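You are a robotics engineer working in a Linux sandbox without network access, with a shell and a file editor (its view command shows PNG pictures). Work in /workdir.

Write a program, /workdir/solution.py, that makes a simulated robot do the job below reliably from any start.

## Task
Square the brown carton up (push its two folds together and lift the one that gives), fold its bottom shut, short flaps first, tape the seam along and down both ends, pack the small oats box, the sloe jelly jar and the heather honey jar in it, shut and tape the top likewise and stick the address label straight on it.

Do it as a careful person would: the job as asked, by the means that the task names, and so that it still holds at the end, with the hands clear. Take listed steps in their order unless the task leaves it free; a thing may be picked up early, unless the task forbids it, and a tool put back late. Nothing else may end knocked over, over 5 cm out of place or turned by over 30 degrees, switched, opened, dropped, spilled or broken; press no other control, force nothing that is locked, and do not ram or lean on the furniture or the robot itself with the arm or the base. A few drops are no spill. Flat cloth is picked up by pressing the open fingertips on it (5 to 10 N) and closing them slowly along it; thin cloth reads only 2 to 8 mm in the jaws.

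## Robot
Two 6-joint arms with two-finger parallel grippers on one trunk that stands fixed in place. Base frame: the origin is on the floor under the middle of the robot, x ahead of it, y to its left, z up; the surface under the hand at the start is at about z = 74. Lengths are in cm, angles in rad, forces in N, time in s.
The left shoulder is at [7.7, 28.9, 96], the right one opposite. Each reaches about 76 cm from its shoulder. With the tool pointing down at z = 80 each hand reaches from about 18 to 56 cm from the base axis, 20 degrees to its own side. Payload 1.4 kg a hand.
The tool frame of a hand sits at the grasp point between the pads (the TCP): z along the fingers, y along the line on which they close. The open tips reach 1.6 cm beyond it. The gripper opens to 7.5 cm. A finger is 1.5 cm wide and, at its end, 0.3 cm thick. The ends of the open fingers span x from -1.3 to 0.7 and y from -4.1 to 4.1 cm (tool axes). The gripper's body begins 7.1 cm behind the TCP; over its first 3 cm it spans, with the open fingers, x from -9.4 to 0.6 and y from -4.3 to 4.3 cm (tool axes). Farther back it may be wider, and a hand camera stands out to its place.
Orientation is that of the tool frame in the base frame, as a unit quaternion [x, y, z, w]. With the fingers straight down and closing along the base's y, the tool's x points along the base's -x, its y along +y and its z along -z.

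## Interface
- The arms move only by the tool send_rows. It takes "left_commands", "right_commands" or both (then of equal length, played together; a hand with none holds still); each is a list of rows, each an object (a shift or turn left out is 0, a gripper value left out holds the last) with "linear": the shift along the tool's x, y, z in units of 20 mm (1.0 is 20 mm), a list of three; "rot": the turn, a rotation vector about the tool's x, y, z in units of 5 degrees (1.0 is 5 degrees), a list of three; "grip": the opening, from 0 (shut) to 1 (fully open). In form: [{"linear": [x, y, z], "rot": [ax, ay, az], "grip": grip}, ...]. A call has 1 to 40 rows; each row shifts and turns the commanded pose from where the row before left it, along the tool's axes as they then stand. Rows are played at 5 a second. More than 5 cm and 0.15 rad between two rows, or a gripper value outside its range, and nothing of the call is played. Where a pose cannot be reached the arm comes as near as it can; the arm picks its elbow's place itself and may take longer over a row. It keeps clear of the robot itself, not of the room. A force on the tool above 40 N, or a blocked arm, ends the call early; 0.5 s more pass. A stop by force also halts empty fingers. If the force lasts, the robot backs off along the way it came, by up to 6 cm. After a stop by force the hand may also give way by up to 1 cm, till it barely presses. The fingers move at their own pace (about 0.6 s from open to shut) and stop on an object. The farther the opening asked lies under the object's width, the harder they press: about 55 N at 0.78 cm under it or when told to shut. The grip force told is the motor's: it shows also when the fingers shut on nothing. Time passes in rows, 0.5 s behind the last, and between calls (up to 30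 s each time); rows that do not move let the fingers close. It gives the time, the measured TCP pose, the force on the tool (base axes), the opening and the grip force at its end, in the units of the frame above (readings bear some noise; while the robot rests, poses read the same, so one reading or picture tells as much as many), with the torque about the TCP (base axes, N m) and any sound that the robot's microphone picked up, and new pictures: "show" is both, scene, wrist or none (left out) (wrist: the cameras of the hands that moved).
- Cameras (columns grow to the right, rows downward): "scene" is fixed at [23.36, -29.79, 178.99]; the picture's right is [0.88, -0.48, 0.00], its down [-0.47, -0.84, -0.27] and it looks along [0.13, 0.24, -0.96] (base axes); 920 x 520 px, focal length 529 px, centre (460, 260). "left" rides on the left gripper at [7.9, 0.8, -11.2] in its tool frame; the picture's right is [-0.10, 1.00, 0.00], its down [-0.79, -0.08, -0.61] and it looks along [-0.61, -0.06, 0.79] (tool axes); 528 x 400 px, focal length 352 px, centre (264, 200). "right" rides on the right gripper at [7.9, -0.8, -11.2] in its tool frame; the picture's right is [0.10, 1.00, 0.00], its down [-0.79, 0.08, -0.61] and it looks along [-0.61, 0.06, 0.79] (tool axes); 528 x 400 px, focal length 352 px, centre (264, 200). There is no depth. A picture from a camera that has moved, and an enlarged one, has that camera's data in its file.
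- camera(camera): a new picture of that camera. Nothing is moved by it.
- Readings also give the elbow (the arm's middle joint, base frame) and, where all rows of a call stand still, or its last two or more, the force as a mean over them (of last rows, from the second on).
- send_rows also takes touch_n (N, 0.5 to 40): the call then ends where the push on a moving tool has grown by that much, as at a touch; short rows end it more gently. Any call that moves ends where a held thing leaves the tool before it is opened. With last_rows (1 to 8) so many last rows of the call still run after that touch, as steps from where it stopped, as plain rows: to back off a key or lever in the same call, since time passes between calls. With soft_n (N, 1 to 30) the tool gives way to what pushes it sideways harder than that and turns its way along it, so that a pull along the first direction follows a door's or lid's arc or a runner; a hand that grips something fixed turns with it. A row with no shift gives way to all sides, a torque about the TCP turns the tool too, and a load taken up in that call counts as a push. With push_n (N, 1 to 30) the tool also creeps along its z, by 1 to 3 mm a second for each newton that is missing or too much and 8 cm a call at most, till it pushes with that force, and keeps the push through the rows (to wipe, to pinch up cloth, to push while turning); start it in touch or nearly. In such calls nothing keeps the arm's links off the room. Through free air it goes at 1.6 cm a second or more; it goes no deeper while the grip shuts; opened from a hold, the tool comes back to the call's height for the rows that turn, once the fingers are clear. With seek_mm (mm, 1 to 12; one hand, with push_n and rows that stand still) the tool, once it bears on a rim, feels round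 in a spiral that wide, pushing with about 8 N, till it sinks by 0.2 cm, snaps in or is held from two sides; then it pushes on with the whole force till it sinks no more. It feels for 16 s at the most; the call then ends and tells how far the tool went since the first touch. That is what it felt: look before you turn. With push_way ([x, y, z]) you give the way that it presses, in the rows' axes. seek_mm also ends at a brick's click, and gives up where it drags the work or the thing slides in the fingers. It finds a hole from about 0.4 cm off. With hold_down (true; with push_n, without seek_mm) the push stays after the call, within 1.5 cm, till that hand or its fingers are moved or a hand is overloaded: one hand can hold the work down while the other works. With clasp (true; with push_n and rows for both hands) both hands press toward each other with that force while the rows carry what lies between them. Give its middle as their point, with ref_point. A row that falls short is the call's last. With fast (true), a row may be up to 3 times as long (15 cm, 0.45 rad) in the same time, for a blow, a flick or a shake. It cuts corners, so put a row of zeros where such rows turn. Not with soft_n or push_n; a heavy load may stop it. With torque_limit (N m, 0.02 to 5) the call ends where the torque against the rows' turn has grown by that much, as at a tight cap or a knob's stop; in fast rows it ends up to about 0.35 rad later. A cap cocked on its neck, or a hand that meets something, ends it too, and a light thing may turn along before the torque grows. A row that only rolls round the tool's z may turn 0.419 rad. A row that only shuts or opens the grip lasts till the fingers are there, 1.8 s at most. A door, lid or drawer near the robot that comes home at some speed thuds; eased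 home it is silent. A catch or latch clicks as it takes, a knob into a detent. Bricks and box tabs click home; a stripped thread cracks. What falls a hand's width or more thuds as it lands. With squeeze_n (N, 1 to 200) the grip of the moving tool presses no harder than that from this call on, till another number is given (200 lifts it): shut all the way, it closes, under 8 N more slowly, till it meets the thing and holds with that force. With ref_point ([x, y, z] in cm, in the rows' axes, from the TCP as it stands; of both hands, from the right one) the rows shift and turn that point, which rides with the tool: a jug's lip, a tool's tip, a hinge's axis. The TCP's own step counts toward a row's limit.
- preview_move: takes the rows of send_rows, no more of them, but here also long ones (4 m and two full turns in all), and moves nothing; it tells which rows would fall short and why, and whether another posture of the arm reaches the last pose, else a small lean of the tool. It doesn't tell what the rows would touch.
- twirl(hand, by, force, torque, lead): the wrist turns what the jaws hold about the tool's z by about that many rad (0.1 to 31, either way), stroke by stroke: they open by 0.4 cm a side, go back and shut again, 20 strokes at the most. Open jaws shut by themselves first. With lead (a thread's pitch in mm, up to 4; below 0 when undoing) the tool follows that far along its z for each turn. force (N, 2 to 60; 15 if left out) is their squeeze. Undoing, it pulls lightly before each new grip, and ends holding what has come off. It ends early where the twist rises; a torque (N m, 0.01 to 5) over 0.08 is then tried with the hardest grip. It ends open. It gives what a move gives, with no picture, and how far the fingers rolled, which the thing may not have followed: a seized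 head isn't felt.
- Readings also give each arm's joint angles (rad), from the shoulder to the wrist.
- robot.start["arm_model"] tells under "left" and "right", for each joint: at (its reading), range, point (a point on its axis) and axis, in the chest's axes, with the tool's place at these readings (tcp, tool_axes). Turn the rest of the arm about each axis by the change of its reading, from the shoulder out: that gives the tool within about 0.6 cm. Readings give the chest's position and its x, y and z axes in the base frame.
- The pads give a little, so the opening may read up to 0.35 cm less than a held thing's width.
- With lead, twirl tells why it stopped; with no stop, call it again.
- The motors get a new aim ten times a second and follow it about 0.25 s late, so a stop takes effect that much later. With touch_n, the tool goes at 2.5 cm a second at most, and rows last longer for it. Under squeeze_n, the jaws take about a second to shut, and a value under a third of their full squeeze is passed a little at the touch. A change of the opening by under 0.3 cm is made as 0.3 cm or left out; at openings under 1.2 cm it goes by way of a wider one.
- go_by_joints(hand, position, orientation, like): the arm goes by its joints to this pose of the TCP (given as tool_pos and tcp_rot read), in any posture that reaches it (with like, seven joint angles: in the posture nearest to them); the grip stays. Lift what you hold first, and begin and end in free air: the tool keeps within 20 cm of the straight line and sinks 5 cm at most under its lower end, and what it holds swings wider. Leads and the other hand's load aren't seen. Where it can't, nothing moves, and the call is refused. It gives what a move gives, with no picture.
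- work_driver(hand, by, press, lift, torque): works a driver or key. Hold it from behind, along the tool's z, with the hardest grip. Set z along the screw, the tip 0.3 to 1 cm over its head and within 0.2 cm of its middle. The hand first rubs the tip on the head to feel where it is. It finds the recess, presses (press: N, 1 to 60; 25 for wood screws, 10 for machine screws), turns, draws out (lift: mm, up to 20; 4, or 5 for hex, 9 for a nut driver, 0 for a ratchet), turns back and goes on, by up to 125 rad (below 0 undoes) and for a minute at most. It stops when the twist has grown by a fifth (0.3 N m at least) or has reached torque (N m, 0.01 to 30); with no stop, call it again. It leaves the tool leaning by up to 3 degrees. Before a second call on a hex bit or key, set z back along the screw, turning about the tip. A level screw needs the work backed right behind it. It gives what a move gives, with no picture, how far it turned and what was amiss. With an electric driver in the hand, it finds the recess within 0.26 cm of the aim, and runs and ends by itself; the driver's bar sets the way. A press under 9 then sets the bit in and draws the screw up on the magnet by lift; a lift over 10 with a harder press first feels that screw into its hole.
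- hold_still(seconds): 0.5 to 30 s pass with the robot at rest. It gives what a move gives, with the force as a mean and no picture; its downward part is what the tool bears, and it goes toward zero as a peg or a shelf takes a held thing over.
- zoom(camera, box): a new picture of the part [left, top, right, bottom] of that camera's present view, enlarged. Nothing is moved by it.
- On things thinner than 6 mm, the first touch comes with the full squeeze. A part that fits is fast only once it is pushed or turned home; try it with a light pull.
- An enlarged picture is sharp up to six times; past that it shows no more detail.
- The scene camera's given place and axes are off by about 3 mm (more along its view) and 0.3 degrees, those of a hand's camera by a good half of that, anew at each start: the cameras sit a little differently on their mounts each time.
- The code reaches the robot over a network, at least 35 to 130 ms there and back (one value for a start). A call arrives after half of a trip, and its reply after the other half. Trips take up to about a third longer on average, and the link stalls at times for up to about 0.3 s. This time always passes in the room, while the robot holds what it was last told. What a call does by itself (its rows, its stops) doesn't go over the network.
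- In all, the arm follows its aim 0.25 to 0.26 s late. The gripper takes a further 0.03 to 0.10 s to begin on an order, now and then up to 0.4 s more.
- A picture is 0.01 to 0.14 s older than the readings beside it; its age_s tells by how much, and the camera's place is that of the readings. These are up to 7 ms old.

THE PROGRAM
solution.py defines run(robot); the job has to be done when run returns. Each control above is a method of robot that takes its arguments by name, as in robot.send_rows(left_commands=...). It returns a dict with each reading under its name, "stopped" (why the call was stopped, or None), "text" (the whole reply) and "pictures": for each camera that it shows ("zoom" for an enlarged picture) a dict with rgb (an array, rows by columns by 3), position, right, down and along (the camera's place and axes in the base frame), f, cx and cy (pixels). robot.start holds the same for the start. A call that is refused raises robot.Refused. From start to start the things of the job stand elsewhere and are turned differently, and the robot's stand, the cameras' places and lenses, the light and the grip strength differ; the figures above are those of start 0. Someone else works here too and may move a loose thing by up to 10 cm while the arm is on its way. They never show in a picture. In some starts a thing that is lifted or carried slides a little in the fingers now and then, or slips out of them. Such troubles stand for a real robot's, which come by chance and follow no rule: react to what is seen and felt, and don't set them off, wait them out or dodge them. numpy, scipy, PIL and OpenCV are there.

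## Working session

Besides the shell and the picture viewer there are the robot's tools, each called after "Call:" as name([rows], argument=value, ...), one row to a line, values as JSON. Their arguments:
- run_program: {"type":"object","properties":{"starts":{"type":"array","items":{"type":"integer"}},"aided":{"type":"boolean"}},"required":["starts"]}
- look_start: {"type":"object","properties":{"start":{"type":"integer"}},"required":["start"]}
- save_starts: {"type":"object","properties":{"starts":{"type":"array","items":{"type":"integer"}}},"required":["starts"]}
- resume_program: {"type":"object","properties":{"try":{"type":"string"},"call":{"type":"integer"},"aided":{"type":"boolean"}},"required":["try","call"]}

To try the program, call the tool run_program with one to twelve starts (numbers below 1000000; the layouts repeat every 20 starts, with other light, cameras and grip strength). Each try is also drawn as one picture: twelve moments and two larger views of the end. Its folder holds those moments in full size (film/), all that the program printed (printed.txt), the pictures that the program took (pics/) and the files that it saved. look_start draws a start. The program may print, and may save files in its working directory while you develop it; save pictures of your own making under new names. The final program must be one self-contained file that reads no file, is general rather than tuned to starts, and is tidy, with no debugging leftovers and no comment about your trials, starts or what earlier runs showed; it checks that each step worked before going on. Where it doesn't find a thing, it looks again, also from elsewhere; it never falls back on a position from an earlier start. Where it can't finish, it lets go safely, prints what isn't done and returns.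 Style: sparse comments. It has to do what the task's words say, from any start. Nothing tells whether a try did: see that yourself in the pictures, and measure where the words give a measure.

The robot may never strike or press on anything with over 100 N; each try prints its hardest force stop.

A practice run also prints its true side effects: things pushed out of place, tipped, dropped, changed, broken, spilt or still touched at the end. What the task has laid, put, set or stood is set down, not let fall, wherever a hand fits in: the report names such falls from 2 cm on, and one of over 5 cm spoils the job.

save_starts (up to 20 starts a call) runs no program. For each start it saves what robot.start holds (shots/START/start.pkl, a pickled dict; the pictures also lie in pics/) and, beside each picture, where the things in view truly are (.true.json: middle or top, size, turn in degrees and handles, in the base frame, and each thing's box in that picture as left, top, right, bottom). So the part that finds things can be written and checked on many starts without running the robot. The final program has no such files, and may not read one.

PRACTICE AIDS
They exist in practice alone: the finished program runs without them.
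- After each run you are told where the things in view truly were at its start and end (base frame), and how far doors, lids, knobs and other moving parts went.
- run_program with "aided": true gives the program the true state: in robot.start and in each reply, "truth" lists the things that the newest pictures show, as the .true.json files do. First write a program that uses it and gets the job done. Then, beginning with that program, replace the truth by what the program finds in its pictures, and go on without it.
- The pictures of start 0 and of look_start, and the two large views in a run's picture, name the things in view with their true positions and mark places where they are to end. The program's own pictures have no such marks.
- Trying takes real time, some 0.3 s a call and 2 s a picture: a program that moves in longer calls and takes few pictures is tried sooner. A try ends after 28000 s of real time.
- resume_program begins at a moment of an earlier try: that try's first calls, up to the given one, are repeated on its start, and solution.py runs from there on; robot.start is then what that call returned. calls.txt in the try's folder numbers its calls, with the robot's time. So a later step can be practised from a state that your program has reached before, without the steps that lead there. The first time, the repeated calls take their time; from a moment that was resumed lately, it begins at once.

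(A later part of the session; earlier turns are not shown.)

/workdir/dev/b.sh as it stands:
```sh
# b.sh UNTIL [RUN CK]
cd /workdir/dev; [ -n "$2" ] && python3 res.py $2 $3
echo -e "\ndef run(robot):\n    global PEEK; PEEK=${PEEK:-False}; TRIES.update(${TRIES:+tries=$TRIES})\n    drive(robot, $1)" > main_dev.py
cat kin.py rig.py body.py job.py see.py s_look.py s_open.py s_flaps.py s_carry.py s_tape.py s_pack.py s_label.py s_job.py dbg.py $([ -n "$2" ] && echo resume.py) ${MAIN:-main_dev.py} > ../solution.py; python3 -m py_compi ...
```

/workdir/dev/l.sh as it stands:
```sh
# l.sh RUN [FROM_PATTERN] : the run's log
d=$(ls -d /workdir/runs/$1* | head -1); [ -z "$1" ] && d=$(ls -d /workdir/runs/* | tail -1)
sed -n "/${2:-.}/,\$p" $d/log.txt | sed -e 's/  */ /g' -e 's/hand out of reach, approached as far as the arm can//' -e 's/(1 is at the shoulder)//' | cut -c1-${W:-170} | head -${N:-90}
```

```bash
cd /workdir/dev; cat rig.py job.py s_look.py s_carry.py dbg.py
```

```text
# ---------------------------------------------------------------- motion

DOWN = axes(-Z, x=-X)
OPENING = 7.5


class Failed(Exception):
    """The job can't be finished."""


class Amiss(Exception):
    """A step went wrong and may be tried anew."""


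class Rig:
    """Keeps both arms' commanded poses and turns waypoints into rows."""

    def __init__(self, robot):
        self.robot, self.last = robot, robot.start
        SKEW.update(dict.fromkeys(SIDE, AS_READ))
        self.aim = {h: self.at(h) for h in SIDE}

    def reading(self, hand):
        return pose(self.last[hand + "_tool_pos"], Rotation.from_quat(self.last[hand + "_tcp_rot"]).as_matrix())

    def at(self, hand):
        return as_true(hand, self.reading(hand))

    def force(self, hand):  #D
        return vec(*self.last[hand + "_contact_force"])  #D

    def miss(self, hand, goal):
        """The way from the fingertips to where they would be in this pose."""
        return apply(goal, TIP) - apply(self.at(hand), TIP)

    def width(self, hand):
        return self.last[hand + "_width"]

    def play(self, paths, grips=None, **options):
        """Plays one pose a row for each hand. Tells whether all were within reach."""
        n = max(len(p) for p in paths.values())
        paths = {h: [self.aim[h]] + [ease(h, T, spare=0.015) for T in list(p) + [p[-1]] * (n - len(p))] for h, p in paths.items()}
        paths = {h: [as_read(h, T) for T in p] for h, p in paths.items()}
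        parts = [max(math.ceil(max(np.divide(gap(p[i], p[i + 1]), (4.95, 0.149))) + 1e-9) for p in paths.values()) for i in range(n)]
        source = [i for i, m in enumerate(parts) for _ in range(m)]
        paths = {h: p[:1] + [blend(p[i], p[i + 1], (k + 1) / m) for i, m in enumerate(parts) for k in range(m)] for h, p in paths.items()}
        n = len(source)
        for first in range(0, n, 40):
            call = {}
            for h, path in paths.items():
                rows = []
                for i in range(first, min(first + 40, n)):
                    step = inv(path[i]) @ path[i + 1]
                    row = {"linear": (step[:3, 3] / 2).tolist(), "rot": (rotvec(step[:3, :3]) / rad(5)).tolist()}
                    if grips and grips.get(h) is not None:
                        g = grips[h][min(source[i], len(grips[h]) - 1)] if np.ndim(grips[h]) else grips[h]
                        row["grip"] = float(np.clip(g / OPENING, 0, 1))
                    rows.append(row)
                call[h + "_commands"] = rows
            self.last = self.robot.send_rows(**call, **options)
            stop = self.last["stopped"] or ("out of reach" if "out of reach" in self.last["text"] else None)
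            for h, path in paths.items():
                part = path[first:first + 41]
                self.aim[h] = as_true(h, self.nearest(h, part) if stop else part[-1])
            if "commanded pose is now the measured one" in self.last["text"]:
                self.aim = {h: self.at(h) for h in SIDE}
            if stop: print('   ! stop', self.last['time'], str(stop)[:110], [l[:150] for l in self.last['text'].split('\n') if 'reach' in l or 'leant' in l][:1])  #D
            if 'heard' in self.last['text']: print('   ~', [l for l in self.last['text'].split('\n') if 'heard' in l])  #D
            if self.last["stopped"]:
                raise Amiss(self.last["stopped"])
            if stop:
                return False
        return True

    def nearest(self, hand, path):
        here = self.reading(hand)
        fine = [blend(a, b, s) for a, b in zip(path, path[1:]) for s in np.linspace(0, 1, 11)]
        return min(fine, key=lambda T: gap(T, here)[0] + 5 * gap(T, here)[1])

    def move(self, left=None, right=None, speed=15.0, spin=0.6, grips=None, rest=0, **options):
        """Straight moves through waypoints; with both hands, their legs are played together."""
        ways = {h: [w] if np.ndim(w) == 2 else list(w) for h, w in (("left", left), ("right", right)) if w is not None}
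        legs = max(len(w) for w in ways.values())
        paths, at = {h: [] for h in ways}, dict(self.aim)
        for k in range(legs):
            to = {h: w[min(k, len(w) - 1)] for h, w in ways.items()}
            n = max(max(gap(at[h], to[h])[0] / min(speed / 5, 4.9), gap(at[h], to[h])[1] / min(spin / 5, 0.147)) for h in ways)
            n = max(1, math.ceil(n - 1e-6))
            for h in ways:
                paths[h] += [blend(at[h], to[h], (i + 1) / n) for i in range(n)]
            at.update(to)
        for h in paths:
            paths[h] += [paths[h][-1]] * rest
        return self.play(paths, grips, **options)

    def go(self, hand, way, grip=None, **options):
        return self.move(**{hand: way}, grips={hand: grip}, **options)

    def by_joints(self, hand, way, speed):
        """Rows that follow the joints' straight way through the waypoints."""
        qs = [np.clip(solve(hand, T)[0], LOW, HIGH) for T in way]
        fine = [blend(way[0], chain(hand, qs[0])[0], s) for s in np.linspace(0, 1, 21)]
        fine += [chain(hand, a + (b - a) * s)[0] for a, b in zip(qs, qs[1:]) for s in np.linspace(0, 1, 101)]
        path, at = [], way[0]
        for T, after in zip(fine, fine[1:]):
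            d, a = gap(at, after)
            if d > speed / 5 or a > 0.14:
                path.append(T)
                at = T
        return path + [fine[-1]]

    def jaws(self, hand, opening, **options):
        return self.play({hand: [self.aim[hand]] * 2}, {hand: opening}, **options)

    def shift(self, hand, by, **options):
        return self.go(hand, pose(by) @ self.aim[hand], **options)

    def settle(self, hand, goal, tries=2, within=0.2):
        """Takes up the lag of the soft joints."""
        for _ in range(tries):
            here = self.at(hand)
            d, a = gap(here, goal)
            if d < within and a < 0.02:
                break
            aim = self.aim[hand]
            self.go(hand, pose(aim[:3, 3] + goal[:3, 3] - here[:3, 3], goal[:3, :3] @ here[:3, :3].T @ aim[:3, :3]))

    def picture(self, camera, box=None):
        if box is None:
            return self.robot.camera(camera=camera)["pictures"][camera]
        return self.robot.zoom(camera=camera, box=[int(round(b)) for b in box])["pictures"]["zoom"]


def project(pic, p):
    d = np.asarray(p, float) - pic["position"]
    depth = d @ pic["along"]
    return np.stack([pic["cx"] + pic["f"] * (d @ pic["right"]) / depth, pic["cy"] + pic["f"] * (d @ pic["down"]) / depth], -1)


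def ray(pic, uv):
    uv = np.asarray(uv, float)
    return (pic["along"] + (uv[..., :1] - pic["cx"]) / pic["f"] * pic["right"] + (uv[..., 1:] - pic["cy"]) / pic["f"] * pic["down"])


def on_level(pic, uv, z):
    d = ray(pic, uv)
    return pic["position"] + d * (z - pic["position"][2]) / d[..., 2:]


def mount(hand):
    s = SIDE[hand]
    return vec(7.9, 0.8 * s, -11.2), axes(vec(-0.61, -0.06 * s, 0.79), x=vec(-0.10 * s, 1, 0))


# ---------------------------------------------------------------- getting about

OTHER = {"left": "right", "right": "left"}


def joint_path(hand, way, step=3.0):
    qs = [np.clip(solve(hand, T)[0], LOW, HIGH) for T in way]
    path = [chain(hand, qs[0])[0]]
    for a, b in zip(qs, qs[1:]):
        n = max(1, math.ceil(np.abs(b - a) @ (30, 30, 22, 14, 10, 7) / step))
        path += [chain(hand, a + (b - a) * (i + 1) / n)[0] for i in range(n)]
    return path


def backed(T, by, up=0.0):
    return pose(T[:3, 3] - by * T[:3, 2] + up * Z, T[:3, :3])


def pick(hand, variants, blocks, enough=2.0, **how):
    """Of (cost, poses, ...) variants, the one with the best of room and cost, after its room."""
    best = -99.0, -99.0, variants[0]
    for variant in sorted(variants, key=lambda v: v[0]):
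        room = enough
        for T in variant[1]:
            if room - variant[0] <= best[0]:
                break
            room = min(room, margin(hand, T, blocks, **how))
        if room - variant[0] > best[0]:
            best = room - variant[0], room, variant
    return best[1:]


class Mover(Rig):
    """Finds ways for the hands round what stands on the table."""

    def __init__(self, robot):
        super().__init__(robot)
        self.things, self.carton, self.held = {}, None, dict.fromkeys(SIDE)
        self.load, self.weight = {h: () for h in SIDE}, {h: () for h in SIDE}

    def around(self, *skip):
        return [b for name, parts in self.things.items() if name not in skip for b in parts]

    def cloud(self, hand, T=None):
        return balls(hand, self.at(hand) if T is None else T, self.width(hand), self.load[hand])

    def bearing(self, hand, T, *loads):
        return pushing(hand, T, *self.weight[hand], *loads) if self.weight[hand] or loads else T

    def route(self, hand, goal, opening, other):
        start, blocks = self.at(hand), self.around() + (self.carton.blocks() if self.carton else [])
        room = lambda T: margin(hand, T, blocks, opening, self.load[hand], other=other)
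        ends = room(start), room(goal)

        def lack(way, worst):
            most = -9.0
            for T in joint_path(hand, [start] + way)[1:-1]:
                far = [gap(T, E)[0] + 6 * gap(T, E)[1] for E in (start, goal)]
                most = max(most, min(2.0, *(e - 0.3 + 0.25 * d for e, d in zip(ends, far))) - room(T))
                if most >= worst:
                    break
            return most

        def ways():
            yield [goal]
            off = lambda T, back, up: ease(hand, backed(T, back, up), spare=0.1)
            steps = (3, 3), (0, 6), (7, 0), (6, 8), (0, 14), (8, 18)
            for one, two in sorted(((p, q) for p in steps for q in steps), key=lambda pq: sum(pq[0] + pq[1])):
                yield [off(start, *one), off(goal, *two), goal]
            luck = np.random.default_rng(0)
            for _ in range(120):
                q = (solve(hand, start)[0] + solve(hand, goal)[0]) / 2 + luck.normal(0, 0.4, 6) - vec(0.1, 0.3, 0, 0, 0, 0)
                one, two = (steps[i] for i in luck.integers(0, 4, 2))
                yield [off(start, *one), chain(hand, np.clip(q, LOW + 0.15, HIGH - 0.15))[0], off(goal, *two), goal]
        best = 99.0, None
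        for way in ways():
            short = lack(way, best[0])
            if short < best[0]:
                best = short, way
            if short <= 0:
                break
        return best

    def travel(self, left=None, right=None, grips=None, speed=24.0, tries=2, **options):
        """Takes one hand or both through free air."""
        goals = {h: T for h, T in (("left", left), ("right", right)) if T is not None}
        grips = grips or {}
        wide = {h: max(self.width(h), grips.get(h) or 0) for h in goals}
        plans = []
        for order in [list(goals), list(goals)[::-1]][:len(goals)]:
            at, plan = {h: self.at(h) for h in SIDE}, {}
            for h in order:
                plan[h] = self.route(h, goals[h], wide[h], self.cloud(OTHER[h], at[OTHER[h]]))
                at[h] = goals[h]
            plans.append((max(short for short, _ in plan.values()), {h: way for h, (_, way) in plan.items()}))
            if plans[-1][0] <= 0:
                break
        short, ways = min(plans, key=lambda p: p[0])
        if short > 0: print('   ! tight way', round(short,1), *[(h,min((why(h,T,self.around()+(self.carton.blocks() if self.carton else []),wide[h],self.load[h],other=self.cloud(OTHER[h])) for T in joint_path(h,[self.at(h)]+w)),key=lambda t:float(t.split(':')[1]))) for h,w in ways.items()])  #D
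        paths = {h: self.by_joints(h, [self.at(h)] + way, speed) for h, way in ways.items()}
        together = len(paths) == 2 and all(
            between(*(self.cloud(h, p[min(i, len(p) - 1)]) for h, p in paths.items())) > 1.5 for i in range(max(map(len, paths.values()))))
        for part in [paths] if together else [{h: p} for h, p in paths.items()]:
            if not self.play({h: [self.bearing(h, T) for T in p] for h, p in part.items()}, grips, **options):
                if tries == 1:
                    raise Amiss("a way was out of reach")
                return self.travel(left, right, grips, speed, tries - 1, **options)

    def rise(self, by=6.0, hands=SIDE):
        self.move(**{h: self.bearing(h, ease(h, backed(self.at(h), 0, by))) for h in hands}, speed=10)


# ---------------------------------------------------------------- looking about

UNSEEN = [block(pose((55, -20, TABLE)), (80, 150, 20)), block(pose((75, -20, TABLE)), (50, 150, 56))]
HOME = vec(0.56, 0.3, 1.5, 1.31, 1.56, 0.56)
SKEW_SPREAD = np.r_[np.radians([0.7, 1, 1.3, 2, 1.2, 4]), 0.6, 0.6, 0.5]


def carried(pic, T):
    return {**pic, "position": apply(T, pic["position"]), **{key: T[:3, :3] @ pic[key] for key in ("right", "down", "along")}}


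def skewed(hand, p):
    """Joint offsets p[:6], with the foot moved so that the tool at home is off by p[6:]."""
    moved = chain(hand, HOME, np.r_[p[:6], 0, 0, 0])[0] - chain(hand, HOME, AS_READ)[0]
    return np.r_[p[:6], p[6:] - moved[:3, 3]]


def vantages(hand, target, distances, slopes):
    """Poses, with their joint readings, that have the target in the free part of the hand's picture."""
    eye, camera = mount(hand)
    for slope, around, roll in itertools.product(np.radians(slopes), *[np.radians(np.arange(0, 360, 30))] * 2):
        back = heading(around) * math.cos(slope) + Z * math.sin(slope)
        R = axes(-back, x=heading(roll)) @ turn(X, -0.27) @ camera.T
        for distance in distances:
            T = tip(target + distance * back, R, eye)
            q, room = solve(hand, T)
            if room > 0.12 and q[0] > -1.0:
                yield T, q


def hidden(eye, points, cloud):
    """The share of the points that the balls hide from this eye."""
    rays, centres = points - eye, cloud[:, :3] - eye
    along = rays @ centres.T / np.linalg.norm(rays, axis=1)[:, None]
    return ((centres ** 2).sum(1) - along ** 2 < (cloud[:, 3] + 1.5) ** 2).any(1).mean()


def varied(carton, x):
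    rise = SHORT * (math.sin(x[3]) - math.sin(carton.angle)) * carton.b[2]
    return Carton(pose(carton.o + vec(x[0], x[1], rise), turn(Z, x[2]) @ carton.T[:3, :3]), x[3], zip(HINGE, x[4:]), carton.lower)


def track(views, guess, loose=2.0, shear=0.03, bend=0.15):
    """The carton as the views show it, the share of its outline that was met and its doubt in cm."""
    start = vec(0, 0, 0, guess.angle, *guess.flaps.values())
    x, doubt, share = fit(views, lambda x: varied(guess, x).panels().values(), start, [loose, loose, loose / 15, shear] + [bend] * 4, "brown",
                          (1.5 * loose, loose, 1.2, 0.7, 0.4))
    return varied(guess, x), share, max(doubt[:4] * (1, 1, 11, 7))


class Seer(Mover):
    def __init__(self, robot):
        super().__init__(robot)
        self.grey, self.places, self.rim, self.slack = {}, {}, [], 0.03
        self.scene = robot.start["pictures"]["scene"]

    def view(self, camera, box=None, pic=None):
        pic = pic or self.picture(camera, box)
        if camera not in self.grey:
< truncated lines 328-513 >
....arange(44, 11, -0.5)), table_edge(views, 1, np.arange(22, 60, 0.5))
        self.edge = near - 1.5 if near else 16.0
        self.rim = [(pose((self.edge + 0.7, y, TABLE - 2)), vec(3, 10, 4)) for y in range(-65, 40, 10)] if near else []
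        self.end = left or max(self.places[name][1] for name in GOODS) + 3


# ---------------------------------------------------------------- carrying things

GOODS = {"oats": vec(9, 5, 3.6), "sloe": vec(5.2, 5.2, 6.2), "honey": vec(5.2, 5.2, 6.2)}
ROLLER, WHEEL, WEIGHT = vec(22.9, -3.35, 2.9), 1.25, vec(11, 1, 2.9)
GRIP = pose((4.5, 0, 2.0), axes(vec(math.sin(rad(18)), 0, -math.cos(rad(18))), x=X))
GUN = vec((-4.5, 0, 2.9, 1.7), (-1.5, 0, 2.9, 1.7), (12.8, 2.6, 2.9, 3.0),
          *[(12.8 + 3.3 * math.cos(a), 2.6 + 3.3 * math.sin(a), w, 2.1) for a in np.radians(np.arange(0, 360, 45)) for w in (1.7, 4.1)],
          *[(u, v, w, 1.3) for u, v in ((23.2, -3.35), (20.5, -1.5), (18, -2.5)) for w in (1.2, 4.6)])
OATS, POT = vec(*[(x, y, 1.8, 2.0) for x in (-2.9, 0, 2.9) for y in (-0.8, 0.8)]), vec((0, 0, 2.2, 2.7), (0, 0, 4.0, 2.7))
# The balls that a thing fills, its width in the jaws, the squeeze, its weight and where that acts.
LOADS = {"oats": (OATS, 5.0, 15, 1.5, 1.8 * Z), "sloe": (POT, 4.9, 25, 1.5, 3 * Z), "honey": (POT, 4.9, 25, 1.5, 3 * Z), "gun": (GUN, 2.4, 200, 5.0, WEIGHT)}


def holding(name, tilt, roll=0):
    """The tool's pose in the frame of one of the goods."""
    return tip((0, 0, GOODS[name][2] - 2.3), turn(X, rad(roll)) @ turn(Y, rad(tilt)) @ DOWN, vec(-0.5, 0, 1.4))


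def turns_of(name):
    return [pose(R=turn(Z, rad(k))) for k in {"oats": (0, 180), "gun": (0,)}.get(name, range(0, 360, 15))]


class Carrier(Folder):
    def grasp(self, hand, name, x, holds, blocks):
        """Of (cost, hold) pairs, the best for the thing at x: its room, its turn about the thing and the hold."""
        variants = []
        for (cost, hold), spin in itertools.product(holds, turns_of(name)):
            T = on_table(x) @ spin @ hold
            variants.append((cost + abs(solve(hand, T)[0][5]) / 4, [T, backed(T, 3.5, 1.5)], spin, hold))
        room, (_, _, spin, hold) = pick(hand, variants, blocks, opening=OPENING if name in GOODS else 6.0)
        return room, spin, hold

    def bear(self, hand, name, hold):
        cloud, _, _, weight, centre = LOADS[name]
        self.held[hand] = name, hold
        self.load[hand], self.weight[hand] = np.column_stack([apply(inv(hold), cloud[:, :3]), cloud[:, 3]]), [(weight * Z, apply(inv(hold), centre))]

    def unload(self, hand):
        self.held[hand], self.load[hand], self.weight[hand] = None, (), ()

    def take(self, hand, name, holds, true_hold=None):
        """Picks a thing up. A `true_hold` is what the shutting jaws turn it to."""
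        _, width, squeeze, _, _ = LOADS[name]
        for _ in range(4):
            before = self.places[name]
            room, spin, hold = self.grasp(hand, name, before, holds, self.around(name) + self.carton.blocks())
            print('   take', name, round(room, 1))  #D
            self.travel(**{hand: ease(hand, backed(on_table(before) @ spin @ hold, 4, 3))}, grips={hand: OPENING})
            self.find(name, hand)
            x = self.places[name]
            x[2] = before[2] + (wrap(x[2] - before[2], math.pi if name == "oats" else 2 * math.pi) if len(turns_of(name)) < 3 else 0)
            if math.dist(x[:2], before[:2]) < 2 and abs(x[2] - before[2]) < 0.2:
                break
        else:
            raise Amiss(f"the {name} does not lie still")
        T = on_table(x) @ spin @ hold
        self.go(hand, ease(hand, backed(T, 3.5, 1.5)), speed=10)
        self.settle(hand, ease(hand, backed(T, 3.5, 1.5)), tries=1)
        self.go(hand, pose(T[:3, 3] - backed(T, 3.2, 1.3)[:3, 3]) @ self.aim[hand], speed=8)
        self.settle(hand, T)
        self.jaws(hand, 0, squeeze_n=squeeze)
        show(self, 'gripped', (hand,))  #D
        if abs(self.width(hand) - width) > 0.8:
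            raise Amiss(f"the {name} is not in the jaws")
        self.taken = self.at(hand)
        self.bear(hand, name, hold if true_hold is None else true_hold)
        del self.things[name], self.places[name]
        self.go(hand, [self.bearing(hand, T), self.bearing(hand, ease(hand, backed(T, 0, 5)))], speed=8)

    def check_hold(self, hand):
        """Sees how the thing sits in the jaws now."""
        name, hold = self.held[hand]
        layer, parts = LOOKS[name][:2]
        view, tool = self.view(hand), self.at(hand)
        slid = lambda x: pose(x[:3], Rotation.from_rotvec(x[3:]).as_matrix()) @ inv(hold)
        x, doubt, share = fit([view], lambda x: [(tool @ slid(x) @ frame, size) for frame, size in parts], np.zeros(6),
                              (1, 0.2, 1, 0.02, 0.15 if name == "gun" else 0.08, 0.02), layer, (2, 1.2, 0.7, 0.4))
        print('   in hand', name, x[:3], np.degrees(x[3:]).round(1), round(share, 2))  #D
        if share > 0.3:
            self.bear(hand, name, inv(slid(x)))
        return self.held[hand][1]

    def put(self, hand, x):
        """Sets what the hand holds down on the table."""
        name, hold = self.held[hand]
        self.travel(**{hand: ease(hand, backed(on_table(x) @ hold, 0, 7))})
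        T = ease(hand, on_table(x) @ self.check_hold(hand))
        self.go(hand, self.bearing(hand, backed(T, 0, 1.5)), speed=7)
        self.settle(hand, backed(T, 0, 1.5), tries=1)
        self.shift(hand, -1.8 * Z, speed=4)
        self.go(hand, backed(T, 0, -0.3), speed=4)
        self.jaws(hand, min(OPENING, self.width(hand) + 3))
        self.unload(hand)
        self.note(name, vec(*x))
        self.go(hand, ease(hand, backed(T, 4, 3)), speed=10)
        self.find(name, hand)


import pickle, os, builtins, traceback, time as _time
np.set_printoptions(precision=2, suppress=True, linewidth=200, legacy='1.25')
QUIET = False
def print(*a, **k):
    with open('log.txt','a') as f: builtins.print(*a, **k, file=f)
say = builtins.print
def show(rig, tag, hands=('left','right')):
    if QUIET: return
    s = f"[{rig.last['time']:.1f}] {tag}"
    for h in hands:
        T, C = rig.at(h), rig.aim[h]
        s += f" | {h[0]} {np.round(T[:3,3],1)} e{np.round(T[:3,3]-C[:3,3],1)} r{deg(gap(T,C)[1]):.1f} F{np.round(rig.force(h)).astype(int)} w{rig.width(h):.2f}"
    if rig.last['stopped']: s += ' STOP ' + rig.last['stopped'][:110]
    return print('  ',s)
    t = rig.last['text']
    for line in t.split('\n'):
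        if not (line.startswith(('time','left_','right_','chest','left joints','right joints','stopped'))): s += ' // ' + line[:200]
    print(s)
LOG = []
def _pic(self, camera, box=None):
    r = self.robot.camera(camera=camera) if box is None else self.robot.zoom(camera=camera, box=[int(round(b)) for b in box])
    self._truth = r.get('truth') or []
    LOG.append({'cam':camera,'truth':self._truth,'left':self.at('left'),'right':self.at('right'),'aim':dict(self.aim),'last':{k:v for k,v in self.last.items() if k!='pictures'}})
    LOG[-1]['skew']=dict(SKEW); LOG[-1]['carton']=freeze(self.carton)
    return r['pictures'][camera if box is None else 'zoom']
Rig.picture = _pic
RESUME = None; TRIES = {}
class Counting:
    def __init__(s, robot, n=0):
        s.r, s.n, s.start, s.Refused = robot, n, robot.start, robot.Refused
    def __getattr__(s, name):
        f = getattr(s.r, name)
        def g(**k):
            out = f(**k); s.n += 1
            return out
        return g
def gun_true(g, guess):
    def res(x):
        R=Rotation.from_rotvec(x).as_matrix()@guess[:3,:3]
        h=np.array(g['handles'][0]); c=np.array(g['centre'])
        half=np.abs(R[2])@vec(30.7,12.5,5.8)/2
        return np.r_[(R@vec(9.4,1.65,0)-(c-h))/0.1, wrap(math.atan2(R[1,0],R[0,0])-rad(g['yaw']))*57/0.4*math.hypot(R[0,0],R[1,0]), (deg(math.acos(np.clip(R[2,2],-1,1)))-g['tilt'])/0.4, (2*half-(g['foot_top_z'][1]-g['foot_top_z'][0]))/0.1]
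    s=least_squares(res,np.zeros(3)+1e-3)
    return pose(g['handles'][0],Rotation.from_rotvec(s.x).as_matrix()@guess[:3,:3])
def carton_true(rig):
    """frame (a: left to right, b: front to back, c) and wall angle from the truth of the newest picture"""
    T = {t['name'][13:]:t for t in rig._truth if t['name'].startswith('brown carton')}
    th = [t['now'] if k != 'back wall' else 180-t['now'] for k,t in T.items() if k.endswith('wall')]
    def parts(x):
        a, b, c = Rotation.from_rotvec(x[3:6]).as_matrix().T; c = -c
        s = a*math.cos(x[6]) + b*math.sin(x[6]); m = a*math.sin(x[6]) - b*math.cos(x[6])
        W = {'front':(-7.5*s,-b,5.08),'back':(7.5*s,b,5.08),'left':(-11*a,-m,4.62),'right':(11*a,m,4.62)}
        out = []
        for k,t in T.items():
            w = k.split()
            if k == '': out.append(x[:3]+W['front'][0]+0.175*W['front'][1]-t['centre'])
            elif k.endswith('wall'): out.append(x[:3]+W[w[0]][0]+0.175*W[w[0]][1]-t['centre'])
            elif k.endswith('flap'):
                up = c if w[1]=='top' else -c; o,nrm,h = W[w[0]]; f = rad(t['now'])
                out.append(x[:3]+o+h*up+3.8*(up*math.cos(f)-nrm*math.sin(f))+0.175*(nrm*math.cos(f)+up*math.sin(f))-t['centre'])
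        return np.r_[np.concatenate(out), [10*(x[6]-rad(v)) for v in th]]
    best = min((least_squares(parts, np.r_[40,-20,82,r,1.3]) for r in Rotation.random(6,random_state=1).as_rotvec()), key=lambda s:s.cost)
    a, b, c = Rotation.from_rotvec(best.x[3:6]).as_matrix().T
    flaps = {k.split()[0][0].replace('b','k')+k.split()[1][0].upper():t['now'] for k,t in T.items() if k.endswith('flap')}
    if 0: print(f"   o{np.round(best.x[:3],1)} yaw{deg(math.atan2(a[1],a[0])):.0f} {np.round(-c,2) if abs(c[2])<0.999 else ''} th{deg(best.x[6]):.1f}", ' '.join(f'{k}={v:.0f}' for k,v in sorted(flaps.items(), key=lambda kv:kv[0][::-1]) if abs(v)>3.5))
    return best.x[:3], a, b, -c, best.x[6], flaps
def freeze(x):
    if isinstance(x, Carton): return ('CARTON', x.T, x.angle, x.flaps, x.lower)
    if isinstance(x, dict): return {k:freeze(v) for k,v in x.items() if k!='rgb'}
    return x
def thaw(x):
    if isinstance(x, tuple) and len(x)==5 and isinstance(x[0],str) and x[0]=='CARTON': return Carton(*x[1:])
    if isinstance(x, dict): return {k:thaw(v) for k,v in x.items()}
    return x
def why(hand, T, blocks=(), opening=0.0, load=(), worked=(), other=None):
    q, room = solve(hand, T); joints = chain(hand, q)[1]; cloud = balls(hand, T, opening, load, joints)
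    upper = np.column_stack([np.linspace(joints[0], joints[1], 8), [4.1] * 8])
    d = {'j%d'%np.argmin(np.minimum(q-LOW,HIGH-q)) if room>=np.minimum(q-LOW,HIGH-q).min()-1e-9 else 'reach':30*room, 'stand':clearance(cloud[:-7],[STAND,MAST]), 'self':apart(cloud[:-12],cloud[-7:]), 'worked':1+clearance(cloud[TIPS:],worked), 'other':99 if other is None else between(cloud,other),
         'table':1.0 + (cloud[TIPS:, 2] - cloud[TIPS:, 3]).min() - TABLE}
    for i,b in enumerate(blocks): d['b%d'%(i-len(blocks))] = clearance(cloud,[b])
    k = min(d,key=d.get); return f'{k}:{d[k]:.1f}'


def true_carton(truth, guess):
    class R: _truth = truth
    o,a,b,c,th,fl = carton_true(R)
    cands=[]
    for end,other,u in (('B','T',-c),('T','B',c)):
        for sa in (1,-1):
            bb=np.cross(u,sa*a); sb=np.sign(bb@b)
            names=dict(zip('lr',('left','right')[::sa])); names.update(zip('fk',('front','back')[::int(sb)]))
            cands.append(Carton(pose(o,np.column_stack([sa*a,bb,u])), th if sa*sb>0 else math.pi-th, {n:rad(fl.get(names_k+end,np.nan)) for n in HINGE for names_k in [[k for k,v in names.items() if v==n][0]]}, {n:rad(fl.get(k+other,np.nan)) for k,n in names.items()}))
    return min(cands,key=lambda k:gap(k.T,guess.T)[1])
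def newest(n=3):
    return list({t['name']:t for l in LOG[-n:] if l['last']['time']==LOG[-1]['last']['time'] for t in l['truth']}.values())
def _report(self, c, shares, doubt):
    s=f"   look#{len(LOG)} {''.join((v.hand or 's')[0] for v in self.views)} {np.round(shares,2)} d{doubt:.2f}"
    T=newest()
    if c and sum(t['name'].startswith('brown carton') for t in T)>3:
        t=true_carton(T,c); F=lambda k:' '.join(f'{deg(v):.0f}' for v in k.flaps.values())
        s+=f" o{t.o.round(1)} yaw{deg(azimuth(t.a)):.0f} th{deg(t.angle):.0f} err{(c.o-t.o)[:2].round(1)} {deg(gap(c.T,t.T)[1]):.0f} th{deg(c.angle-t.angle):.0f} flaps {F(t)} / {F(c)}"
        if max(abs(np.nan_to_num(v)-c.lower[k])*(v==v) for k,v in t.lower.items())>0.15: s+=' lower '+' '.join(f'{k[0]}{deg(v):.0f}' for k,v in t.lower.items())
    print(s)
NAMES={'label':'address label','sloe':'sloe jelly jar','honey':'heather honey jar','oats':'small oats box','gun':'red tape gun'}
def _thing(self, name, x, k):
    for t in newest():
        if t['name']==NAMES[name]:
            p=(t.get('handles') or [t['centre']])[0]
            print(f"   found {name} k{k} {spot.last:.2f} true{np.round(p,1)} yaw{t['yaw']} tilt{t['tilt']} err{(x[:2]-p[:2]).round(1)} {deg(wrap(x[2]-rad(t['yaw']+90*(name=='label')),math.pi))*(name not in('sloe','honey')):.0f}")
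def _gun(self, roller):
    s=f"   roller {roller.round(1)}"
    if PEEK:
        self.picture('scene'); T=newest(1); g=[t for t in T if t['name']=='red tape gun']
        if g and sum(t['name'].startswith('brown carton') for t in T)>3:
            c=true_carton(T,self.carton); G=gun_true(g[0],self.at('right')@inv(self.held['right'][1]))
            s+=f" true {apply(inv(c.T)@G,ROLLER-2.9*Z).round(1)} carton {(inv(self.carton.T)@c.T)[:2,3].round(1)}"
    print(s)
def _peek(self):
    self.views_of(self.carton.o+8*Z,40,[]); self.picture('left'); self.picture('right'); t=true_carton(newest(),self.carton); B=inv(t.T)
    print(f"   peek#{len(LOG)} o{t.o.round(1)} yaw{deg(azimuth(t.a)):.0f} u{t.u[:2].round(2)} th{deg(t.angle):.0f}",' '.join(f'{deg(v):.0f}' for v in t.flaps.values()),*[f"{h[0]}{apply(B@self.at(h),TIP).round(1)}" for h in SIDE])
Job.peek=_peek
PEEK=False
Job.report, Job.report_thing, Job.report_gun = _report, _thing, _gun
def ck(job, k):
    mem={n:v for n,v in job.__dict__.items() if n not in ('robot','_truth','views')}
    pickle.dump({'n':job.robot.n,'k':k,'skew':dict(SKEW),'mem':freeze(mem)}, open(f'ck_{k}.pkl','wb'))
def drive(robot, until=99):
    job = Job(Counting(robot, RESUME['n'] if RESUME else 0)) if not RESUME else Job.__new__(Job)
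    if RESUME:
        job.__dict__.update(thaw(RESUME['mem'])); job.robot=Counting(robot, RESUME['n']); SKEW.update(RESUME['skew']); job.__dict__.setdefault('slack',0.15); job.scene['rgb']=np.zeros((520,920,3),np.uint8)
    steps, t0 = job.steps(), _time.time()
    try:
        for k in range(RESUME['k'] if RESUME else 0, min(until,len(steps))):
            ck(job,k); print(f'-- ck {k} call {job.robot.n} real {_time.time()-t0:.0f}')
            job.attempt(*steps[k][1:], **TRIES)
        k+=1; ck(job,k); say('reached', k)
    except Failed as e: say('FAILED', k, steps[k][0], e); print('FAILED',e)
    except Exception: say('CRASH', k, traceback.format_exc()[-700:])
    pickle.dump(LOG, open('log.pkl','wb'))
    return job
```

```bash
cd /workdir/dev; TRIES=1 ./b.sh 9 96 6
```

```text
096_start27 call 239
built
```

```bash
cd /workdir/dev; sed -n '55,250p' s_look.py
```

```text
        super().__init__(robot)
        self.grey, self.places, self.rim, self.slack = {}, {}, [], 0.03
        self.scene = robot.start["pictures"]["scene"]

    def view(self, camera, box=None, pic=None):
        pic = pic or self.picture(camera, box)
        if camera not in self.grey:
            self.grey[camera] = table_colour([pic, self.robot.start["pictures"][camera]])
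        grown = lambda cloud, by: cloud + vec(0, 0, 0, by)
        hiding = np.vstack([grown(self.cloud(h)[:2 * len(FINGER)], 0.35) if h == camera else grown(self.cloud(h), 1.3) for h in SIDE])
        if camera in SIDE:
            pic = carried(pic, self.at(camera) @ inv(self.reading(camera)))
        view = View(pic, self.grey[camera], hiding)
        view.hide([BODY])
        view.hide(self.rim, 0, 99)
        view.hand = camera if camera in SIDE else None
        if view.hand:
            view.tool, view.q = self.at(camera), solve(camera, self.at(camera))[0]
            view.cover[300:] = 0
        return view

    def views_of(self, target, span, hands=SIDE):
        """An enlarged scene picture round the target, and one of each hand that has it before its camera."""
        views, size = [], vec(*self.scene["rgb"].shape[1::-1])
        middle = project(self.scene, target)
        half = size / size[1] * min(size[1], self.scene["f"] * span / ((target - self.scene["position"]) @ self.scene["along"])) / 2
        if (np.abs(middle - size / 2) < size / 2 + 10).all():
            middle = np.clip(middle, half, size - half)
            views.append(self.view("scene", [*(middle - half), *(middle + half)]))
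        for hand in hands:
            eye, camera = mount(hand)
            x, y, z = camera.T @ (apply(inv(self.at(hand)), target) - eye)
            if 8 < z < 60 and abs(x) < 0.75 * z + span / 8 and abs(y + 0.15 * z) < 0.42 * z + span / 8:
                views.append(self.view(hand))
        return views

    def vantage(self, hand, target, distances, price, other, slopes=(85, 70, 55, 42)):
        blocks = self.around() + (self.carton.blocks() if self.carton else [])
        variants = [(0.2 * price(T, q), [T]) for T, q in vantages(hand, target, distances, slopes)]
        return pick(hand, variants, blocks, enough=3.0, opening=self.width(hand), load=self.load[hand], other=other + vec(0, 0, 0, 3))[1][1][0] if variants else self.at(hand)

    def watch(self, targets, distances, shown, hands=SIDE):
        """Takes the hands to where each sees its target and hides little of the `shown` points from the scene camera."""
        at = {h: self.at(h) for h in SIDE}
        for h in hands:
            here = solve(h, at[h])[0]
            price = lambda T, q: 4 * hidden(self.scene["position"], shown, balls(h, T)) + 0.25 * np.linalg.norm(q - here) - SIDE[h] * (T[1, 3] - targets[h][1]) / 60
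            at[h] = self.vantage(h, targets[h], distances, price, self.cloud(OTHER[h], at[OTHER[h]]))
        self.travel(**{h: at[h] for h in hands})

    def park(self, *hands):
        """Takes idle hands out of the way, to where they watch the carton."""
        carton, at = self.carton, {h: self.at(h) for h in SIDE}
        shown, work = carton.cloud()[::3, :3], vec((*carton.o[:2], TABLE + 20, 17))
        for h in hands or SIDE:
            here = solve(h, at[h])[0]
            price = lambda T, q: (5 * hidden(self.scene["position"], shown, balls(h, T)) + 0.2 * np.linalg.norm(q - here) + 0.4 * abs(q[4] - 1.57)
                                  + max(0, 26 - SIDE[h] * (T[1, 3] - carton.o[1])) / 8)
            at[h] = self.vantage(h, carton.o, (36, 44, 52), price, np.vstack([self.cloud(OTHER[h], at[OTHER[h]]), work]), (62, 48, 35, 24))
        self.travel(**{h: at[h] for h in hands or SIDE})

    def glance(self, *guesses, loose=2.0, **spreads):
        """The likeliest of these guesses at the carton, as seen from where the hands are; None if that is unclear."""
        guesses = guesses or [self.carton]
        self.views = self.views_of(guesses[0].o, 50)
        spreads = {"shear": self.slack, **spreads}
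        found = [track(self.views, guess, loose, **spreads) for guess in guesses] if self.views else [(None, 0, 9)]
        carton, share, doubt = max(found, key=lambda f: f[1])
        self.report(carton, [f[1] for f in found], doubt)  #D
        return carton if share > 0.4 and doubt < 0.3 else None

    def look(self, *guesses, hands=SIDE, **spreads):
        """Finds the carton again, if need be from elsewhere and far from where it should be."""
        guesses = guesses or [self.carton]
        found = self.glance(*guesses, **spreads)
        self.carton = found or guesses[0]
        if not found and hands:
            self.park(*hands)
            found = self.glance(*guesses, **spreads)
        if not found:
            views, starts = [self.view(camera) for camera in ("scene", *SIDE)], []
            for guess in guesses:
                back = inv(on_table((*guess.o[:2], azimuth(guess.a))))
                parts = [(back @ frame, size + 0.6) for frame, size in guess.panels().values()]
                low, high = (f(np.vstack([corners(*part) for part in parts]), 0) for f in (np.min, np.max))
                turns = deg(azimuth(guess.a)) + np.arange(-90, 90, 10)
                for _, x in search(views, "brown", slab((low + high) / 2, high - low), [(o - 25, o + 25) for o in guess.o[:2]], turns):
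                    starts += [guess.but(on_table(x + k * Z) @ back @ guess.T) for k in (0, 0.35, -0.35)]
            carton, share, doubt = max((track(views, start, 3.0, **spreads) for start in starts), key=lambda f: f[1])
            print('   wide search', share, doubt)  #D
            found = self.glance(carton, **spreads) or (carton if share > 0.35 else None)
        if not found:
            raise Amiss("the carton is not where or as it should be")
        self.carton = found
        return found

    def approach(self, left=None, right=None, **how):
        """Travels to the carton, and makes sure that it still lies as it did."""
        self.travel(left, right, **how)
        before = self.carton
        seen = self.glance(loose=1.0, bend=0.05)
        if not seen and self.views and track(self.views, before, 0.3)[1] < 0.2:
            raise Amiss("the carton has been moved")
        if seen:
            self.carton = before.but(seen.T, seen.angle)
            if np.abs(self.carton.cloud() - before.cloud()).max() > 2.2:
                raise Amiss("the carton has been moved")

    def find(self, name, hand, near=None):
        """Looks for a thing where it was, and then everywhere. The hand's own camera has the last word."""
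        layer, parts = LOOKS[name][:2]
        near = self.places[name] if near is None else near
        target = vec(*near[:2], TABLE + 4)
        for k in range(4):
            if k:
                self.watch({hand: target}, (20 + 8 * k,), target[None], [hand])
            views = self.views_of(target, 40, [hand]) if k < 2 else [self.view(camera) for camera in ("scene", *SIDE)]
            for view in views:
                view.hide([part for other, x in self.places.items() if other != name for part in lay(x, LOOKS[other][3])], 0)
                view.hide([part for part in self.carton.panels().values() if part[0][2, 3] > TABLE + 3], 0)
            x = spot(views, name, [(c - 14, c + 14) for c in near[:2]] if k < 2 else EVERYWHERE) if views else None
            if x is not None:
                for own in [v for v in views if v.hand == hand and k == 0]:
                    finer, doubt, share = fit([own], lambda x: lay(x, parts), x, (1, 1, 0.1), layer, (1.2, 0.7, 0.4))
                    x = finer if share > 0.4 else x
                self.report_thing(name, x, k)  #D
                return self.note(name, x)
        raise Failed(f"the {name} was not found again")

    def note(self, name, x):
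        self.places[name] = x
        self.things[name] = [block(frame, size, 2.4 if LOOKS[name][3] is JAR else 0) for frame, size in lay(x, LOOKS[name][3])]

    def calibrate(self, views, flat):
        """Looks at the flat carton from many postures, to learn how far the arms lie off their readings."""
        target, used = apply(on_table(flat), 7.5 * X), {h: [] for h in SIDE}
        for _ in range(5):
            at = {h: self.at(h) for h in SIDE}
            for h in SIDE:
                price = lambda T, q: 0.3 * np.linalg.norm(q - HOME) - min((np.linalg.norm((q - p) * (1.5, 1.5, 1.5, 1, 1, 0.6)) for p in used[h]), default=0)
                at[h] = self.vantage(h, target, (28, 36, 44), price, self.cloud(OTHER[h], at[OTHER[h]]))
                used[h].append(solve(h, at[h])[0])
            self.travel(**at)
            views += [self.view(h) for h in SIDE]
        self.watch({h: target for h in SIDE}, (40, 48), np.array([frame[:3, 3] for frame, _ in lying(flat, flat[2], 0).panels().values()]))
        views += self.views_of(target, 55)
        skew = lambda x, h: skewed(h, x[3:12] if h == "left" else x[12:])
        warp = lambda x, v: v.tool @ inv(chain(v.hand, v.q, skew(x, v.hand))[0]) if v.hand else np.eye(4)
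        x, doubt, share = fit(views, lambda x: lay(x, LOOKS["flat"][1]), np.r_[flat, np.zeros(18)], np.r_[1, 1, 0.1, SKEW_SPREAD, SKEW_SPREAD],
                              "brown", (6, 4, 3, 2, 1.2, 0.7, 0.4), warp=warp)
        print('   calibrated', share, np.degrees(x[3:9]).round(1), x[9:12], np.degrees(x[12:18]).round(1), x[18:])  #D
        for view in views:
            view.pic = carried(view.pic, inv(warp(x, view)))
            view.eye = view.pic["position"]
        aims = {h: as_read(h, self.aim[h]) for h in SIDE}
        SKEW.update({h: skew(x, h) for h in SIDE})
        self.aim = {h: as_true(h, aims[h]) for h in SIDE}
        return x[:3]

    def survey(self):
        self.things["unseen"] = UNSEEN
        table = vec(*itertools.product(range(25, 70, 8), range(-65, 30, 8), [TABLE]))
        rounds = [{"left": vec(x, left, TABLE), "right": vec(x, right, TABLE)} for x, left, right in ((42, 15, -60), (58, 5, -35), (30, 20, -55), (55, 25, -65))]
        views, flat = [], None
        for targets in rounds:
            self.watch(targets, (40, 48), table)
            views += [self.view(camera) for camera in ("scene", *SIDE)]
            flat = spot([v for v in views if not v.hand], "flat")
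            if flat is not None:
                break
        else:
            raise Failed("the flat carton was not found")
        flat = self.calibrate(views, flat)
        self.carton, fresh = lying(flat, flat[2], rad(2)), views
        for targets in rounds[1:] + [None]:
            for view in fresh:
                view.hide(lay(flat, LOOKS["flat"][1]) + [part for name, x in self.places.items() for part in lay(x, LOOKS[name][3])], 0.3)
            for name in ("leaflet", "label", "gun", *GOODS):
                x = None if name in self.places else spot(views, name, ((45, 90), (-70, 30)) if name == "leaflet" else EVERYWHERE)
                if x is not None:
                    self.note(name, x)
                    for view in views:
                        view.hide(lay(x, LOOKS[name][3]), 0.3)
            missing = [name for name in ("leaflet", "label", "gun", *GOODS) if name not in self.places]
            if not missing or not targets:
                break
            self.watch(targets, (32, 40), table)
            fresh = [self.view(camera) for camera in ("scene", *SIDE)]
            views = views + fresh
        if set(missing) - {"leaflet"}:
            raise Failed("not found: " + ", ".join(missing))
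        self.things["unseen"] = UNSEEN[1:] if missing else []
        near, left = table_edge(views, 0, np.arange(44, 11, -0.5)), table_edge(views, 1, np.arange(22, 60, 0.5))
        self.edge = near - 1.5 if near else 16.0
        self.rim = [(pose((self.edge + 0.7, y, TABLE - 2)), vec(3, 10, 4)) for y in range(-65, 40, 10)] if near else []
        self.end = left or max(self.places[name][1] for name in GOODS) + 3
```

Call:
resume_program(try="096_start27", call=239, aided=true)

```text
start 27: the program ran to its end; ended at 495 s after 130 calls; force stops 0; side effects: none; picture: runs/097_start27/film.png
truly, at the start (base frame, cm): brown carton middle [38.3, -16.7, 74.2], turned -110.0 degrees; small oats box middle [46.3, 27.3, 75.8], turned 80.0 degrees; brown carton inside top [34.1, -15.2, 81.8], turned -110.0 degrees; sloe jelly jar middle [28.2, 15.1, 77.1], turned -118.0 degrees; heather honey jar middle [23.0, 27.1, 77.1], turned 69.0 degrees; address label middle [45.1, 9.6, 81.5], turned -124.0 degrees; brown carton left bottom flap middle [31.5, -10.5, 74.8], turned to 0.0 degrees (shut 90.0, open 0.0); brown carton front bottom flap middle [29.9, -13.7, 74.2], turned to 0.0 degrees (shut 90.0, open 0.0); brown carton left wall middle [39.5, -13.4, 74.8], turned to 2.0 degrees (shut 90.0, open 0.0); brown carton back bottom flap middle [24.8, -27.8, 75.1], turned to 0.0 degrees (shut 90.0, open 0.0); brown carton left top flap middle [47.5, -16.3, 74.8], turned to 0.0 degrees (shut 90.0, open 0.0); brown carton back wall middle [33.2, -30.8, 75.1], turned to 178.0 degrees (shut 90.0, open 0.0); brown carton front top flap middle [46.6, -19.7, 74.2], turned to 0.0 degrees (shut 90.0, open 0.0); label feeder middle [47.3, 8.1, 77.7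], turned -124.0 degrees; brown carton back top flap middle [41.6, -33.8, 75.1], turned to 0.0 degrees (shut 90.0, open 0.0)
truly, at the end (base frame, cm): brown carton middle [46.2, -11.5, 86.6], turned 101.0 degrees; small oats box middle [46.3, 27.3, 75.8], turned 80.0 degrees; brown carton inside top [38.7, -13.0, 91.1], turned 101.0 degrees; sloe jelly jar middle [28.2, 15.1, 77.1], turned -118.0 degrees; heather honey jar middle [28.9, 25.0, 77.1], turned 20.0 degrees; address label middle [45.1, 9.6, 81.5], turned -124.0 degrees; brown carton left bottom flap middle [40.1, -20.1, 91.0], turned to 95.2 degrees (shut 90.0, open 0.0); brown carton back bottom flap middle [34.8, -13.6, 91.7], turned to 90.6 degrees (shut 90.0, open 0.0); brown carton left wall middle [40.8, -23.9, 86.6], turned to 89.3 degrees (shut 90.0, open 0.0); brown carton back wall middle [31.1, -14.3, 86.6], turned to 90.7 degrees (shut 90.0, open 0.0); brown carton right bottom flap middle [37.2, -5.7, 91.0], turned to 94.4 degrees (shut 90.0, open 0.0); brown carton front bottom flap middle [42.4, -12.2, 91.7], turned to 90.6 degrees (shut 90.0, open 0.0); brown carton right wall middle [36.5, -1.9, 86.6], turned to 89.3 degrees (shut 90.0, open 0.0); brown carton back top flap middle [31.1, -14.3, 77.8], turned to 0.5 degrees (shut 90.0, open 0.0); brown carton right top flap middle [36.5, -1.9, 78.2], turned to -0.0 degrees (shut 90.0, open 0.0); label feeder middle [47.3, 8.1, 77.7], turned -124.0 degrees
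truly, parts that move: brown carton left bottom flap turns from 90 (shut) to 0 (open) degrees: 0 at the start, 0 to 169.4 on the way, 95.2 at the end; brown carton front bottom flap turns from 90 (shut) to 0 (open) degrees: 0 at the start, -2.9 to 90.6 on the way, 90.6 at the end; brown carton left wall turns from 90 (shut) to 0 (open) degrees: 2 at the start, 2 to 95.1 on the way, 89.3 at the end; brown carton back bottom flap turns from 90 (shut) to 0 (open) degrees: 0 at the start, 0 to 90.6 on the way, 90.6 at the end; brown carton left top flap turns from 90 (shut) to 0 (open) degrees: 0 at the start, 0 to 0.4 on the way, 0.4 at the end; brown carton back wall turns from 90 (shut) to 0 (open) degrees: 178 at the start, 84.9 to 178 on the way, 90.7 at the end; brown carton front top flap turns from 90 (shut) to 0 (open) degrees: 0 at the start, -0.5 to 3.6 on the way, 0.3 at the end; brown carton back top flap turns from 90 (shut) to 0 (open) degrees: 0 at the start, 0 to 2.4 on the way, 0.5 at the end
reached 9
```

```bash
cd /workdir/dev; ./l.sh 097
```

```text
-- ck 6 call 239 real 0
== shut_long () t288
 back 2.0
 front 2.0
 hold 2.0
 take gun 2.0
 found gun k0 0.58 true[ 35.7 -57.9 76.9] yaw24.0 tilt0 err[ 0. -0.5] 0
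 [335.9] gripped | r [ 39.8 -56.4 75.9] e[ 0.1 -0.2 1.3] r2.3 F[-2 2 2] w2.18
 in hand gun [-0.06 0.01 0.04] [0. 0.3 0.1] 0.45
 look#5 sl [0.58] d0.18 o[ 37.8 -13.5 86.6] yaw-78 th89 err[-0.4 -0. ] 0 th-1 flaps 91 91 96 96 / 90 90 90 90
 roller [15.1 0.6 0.9]
 ~ ['heard: rip, rip']
 roller [11.9 -0.2 5.9]
 ~ ['heard: rip, rip, rip']
 roller [ 3.5 -0.4 7. ]
 ~ ['heard: rip, rip']
 roller [-7.6 0.2 7.2]
 ~ ['heard: snap']
 roller [-8.6 0.2 19.7]
 in hand gun [0.16 0.01 0.06] [ 0. -0.8 0.1] 0.42
 found gun k0 0.49 true[ 35.6 -58.1 76.9] yaw25.0 tilt0 err[-0. -0.5] 0
 look#11 slr [0.55] d0.11 o[ 37.8 -13.5 86.6] yaw-78 th89 err[-0.4 -0.1] 1 th-1 flaps 91 91 96 95 / 90 90 90 90
 tape [nan nan nan 0.4 0.5 0.5 0.5 0.5 0.6 0.6 0.6]
-- ck 7 call 297 real 157
== turn_round () t390
 look#17 slr [0.56] d0.11 o[ 37.8 -13.5 86.6] yaw-78 th89 err[-0.4 -0.2] 1 th-1 flaps 91 91 96 95 / 90 90 90 90
 spin 60 1.4
 look#20 slr [0.71] d0.11 o[ 37.8 -13.5 86.6] yaw-78 th89 err[-0.3 -0.1] 1 th-2 flaps 91 91 96 95 / 90 90 90 90
 look#23 slr [0.76] d0.12 o[ 38.9 -13.4 86.6] yaw-18 th89 err[-0.3 0. ] 1 th-1 flaps 91 91 96 95 / 90 90 90 90
 spin 60 1.1
 look#26 slr [0.71] d0.13 o[ 38.9 -13.4 86.6] yaw-18 th89 err[-0.2 0.1] 1 th-1 flaps 91 91 96 95 / 90 90 90 90
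 look#28 sl [0.92] d0.16 o[ 38.5 -13. 86.6] yaw44 th89 err[-0.4 -0.1] 0 th0 flaps 91 91 96 95 / 90 90 90 90
 spin 59 1.4
 look#31 slr [0.81] d0.15 o[ 38.5 -13. 86.6] yaw44 th89 err[-0.2 -0. ] 1 th1 flaps 91 91 96 95 / 90 90 90 90
 look#34 slr [0.86] d0.13 o[ 38.6 -12.9 86.6] yaw101 th89 err[-0.6 0. ] 1 th-0 flaps 91 91 96 94 / 90 90 90 90
-- ck 8 call 326 real 199
== tape_other_end () t422
 look#37 slr [0.61] d0.09 o[ 38.6 -12.9 86.6] yaw-79 th89 err[-0.4 -0.2] 1 th-0 flaps 91 91 94 96 / 90 90 90 90
 hold 2.0
 take gun 2.0
 found gun k0 0.49 true[ 35.6 -58.1 76.9] yaw25.0 tilt0 err[-0.1 -0.6] -0
 [441.3] gripped | r [ 39.6 -56.6 75.9] e[ 0.1 -0.2 1.2] r2.3 F[-3 1 2] w2.18
 in hand gun [0.01 0.01 0.06] [0. 0.2 0.1] 0.45
 look#42 sl [0.61] d0.12 o[ 38.6 -12.9 86.6] yaw-79 th89 err[-0.4 0.1] 0 th0 flaps 91 91 94 96 / 90 91 90 90
 roller [14.9 0.5 0.8]
 ~ ['heard: rip, rip']
 roller [11.9 -0.2 6. ]
 ~ ['heard: rip, rip']
 roller [ 3.5 -0.2 7. ]
 ~ ['heard: rip, rip, rip']
 roller [-7.6 0.2 7.2]
 ~ ['heard: snap']
 roller [-8.6 -0. 19.7]
 in hand gun [0.1 0.02 0.06] [ 0. -0.5 0.1] 0.38
 found gun k0 0.50 true[ 35.8 -58.4 76.9] yaw26.0 tilt0 err[ 0.1 -0.5] -0
 look#48 slr [0.54] d0.10 o[ 38.6 -12.9 86.6] yaw-79 th89 err[-0.4 -0.1] 1 th-0 flaps 91 91 94 95 / 91 91 90 90
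 tape [0.1 0.8 0.8 0.4 0.4 0.4 0.5 0.5 0.5 0.6 0.5]
```

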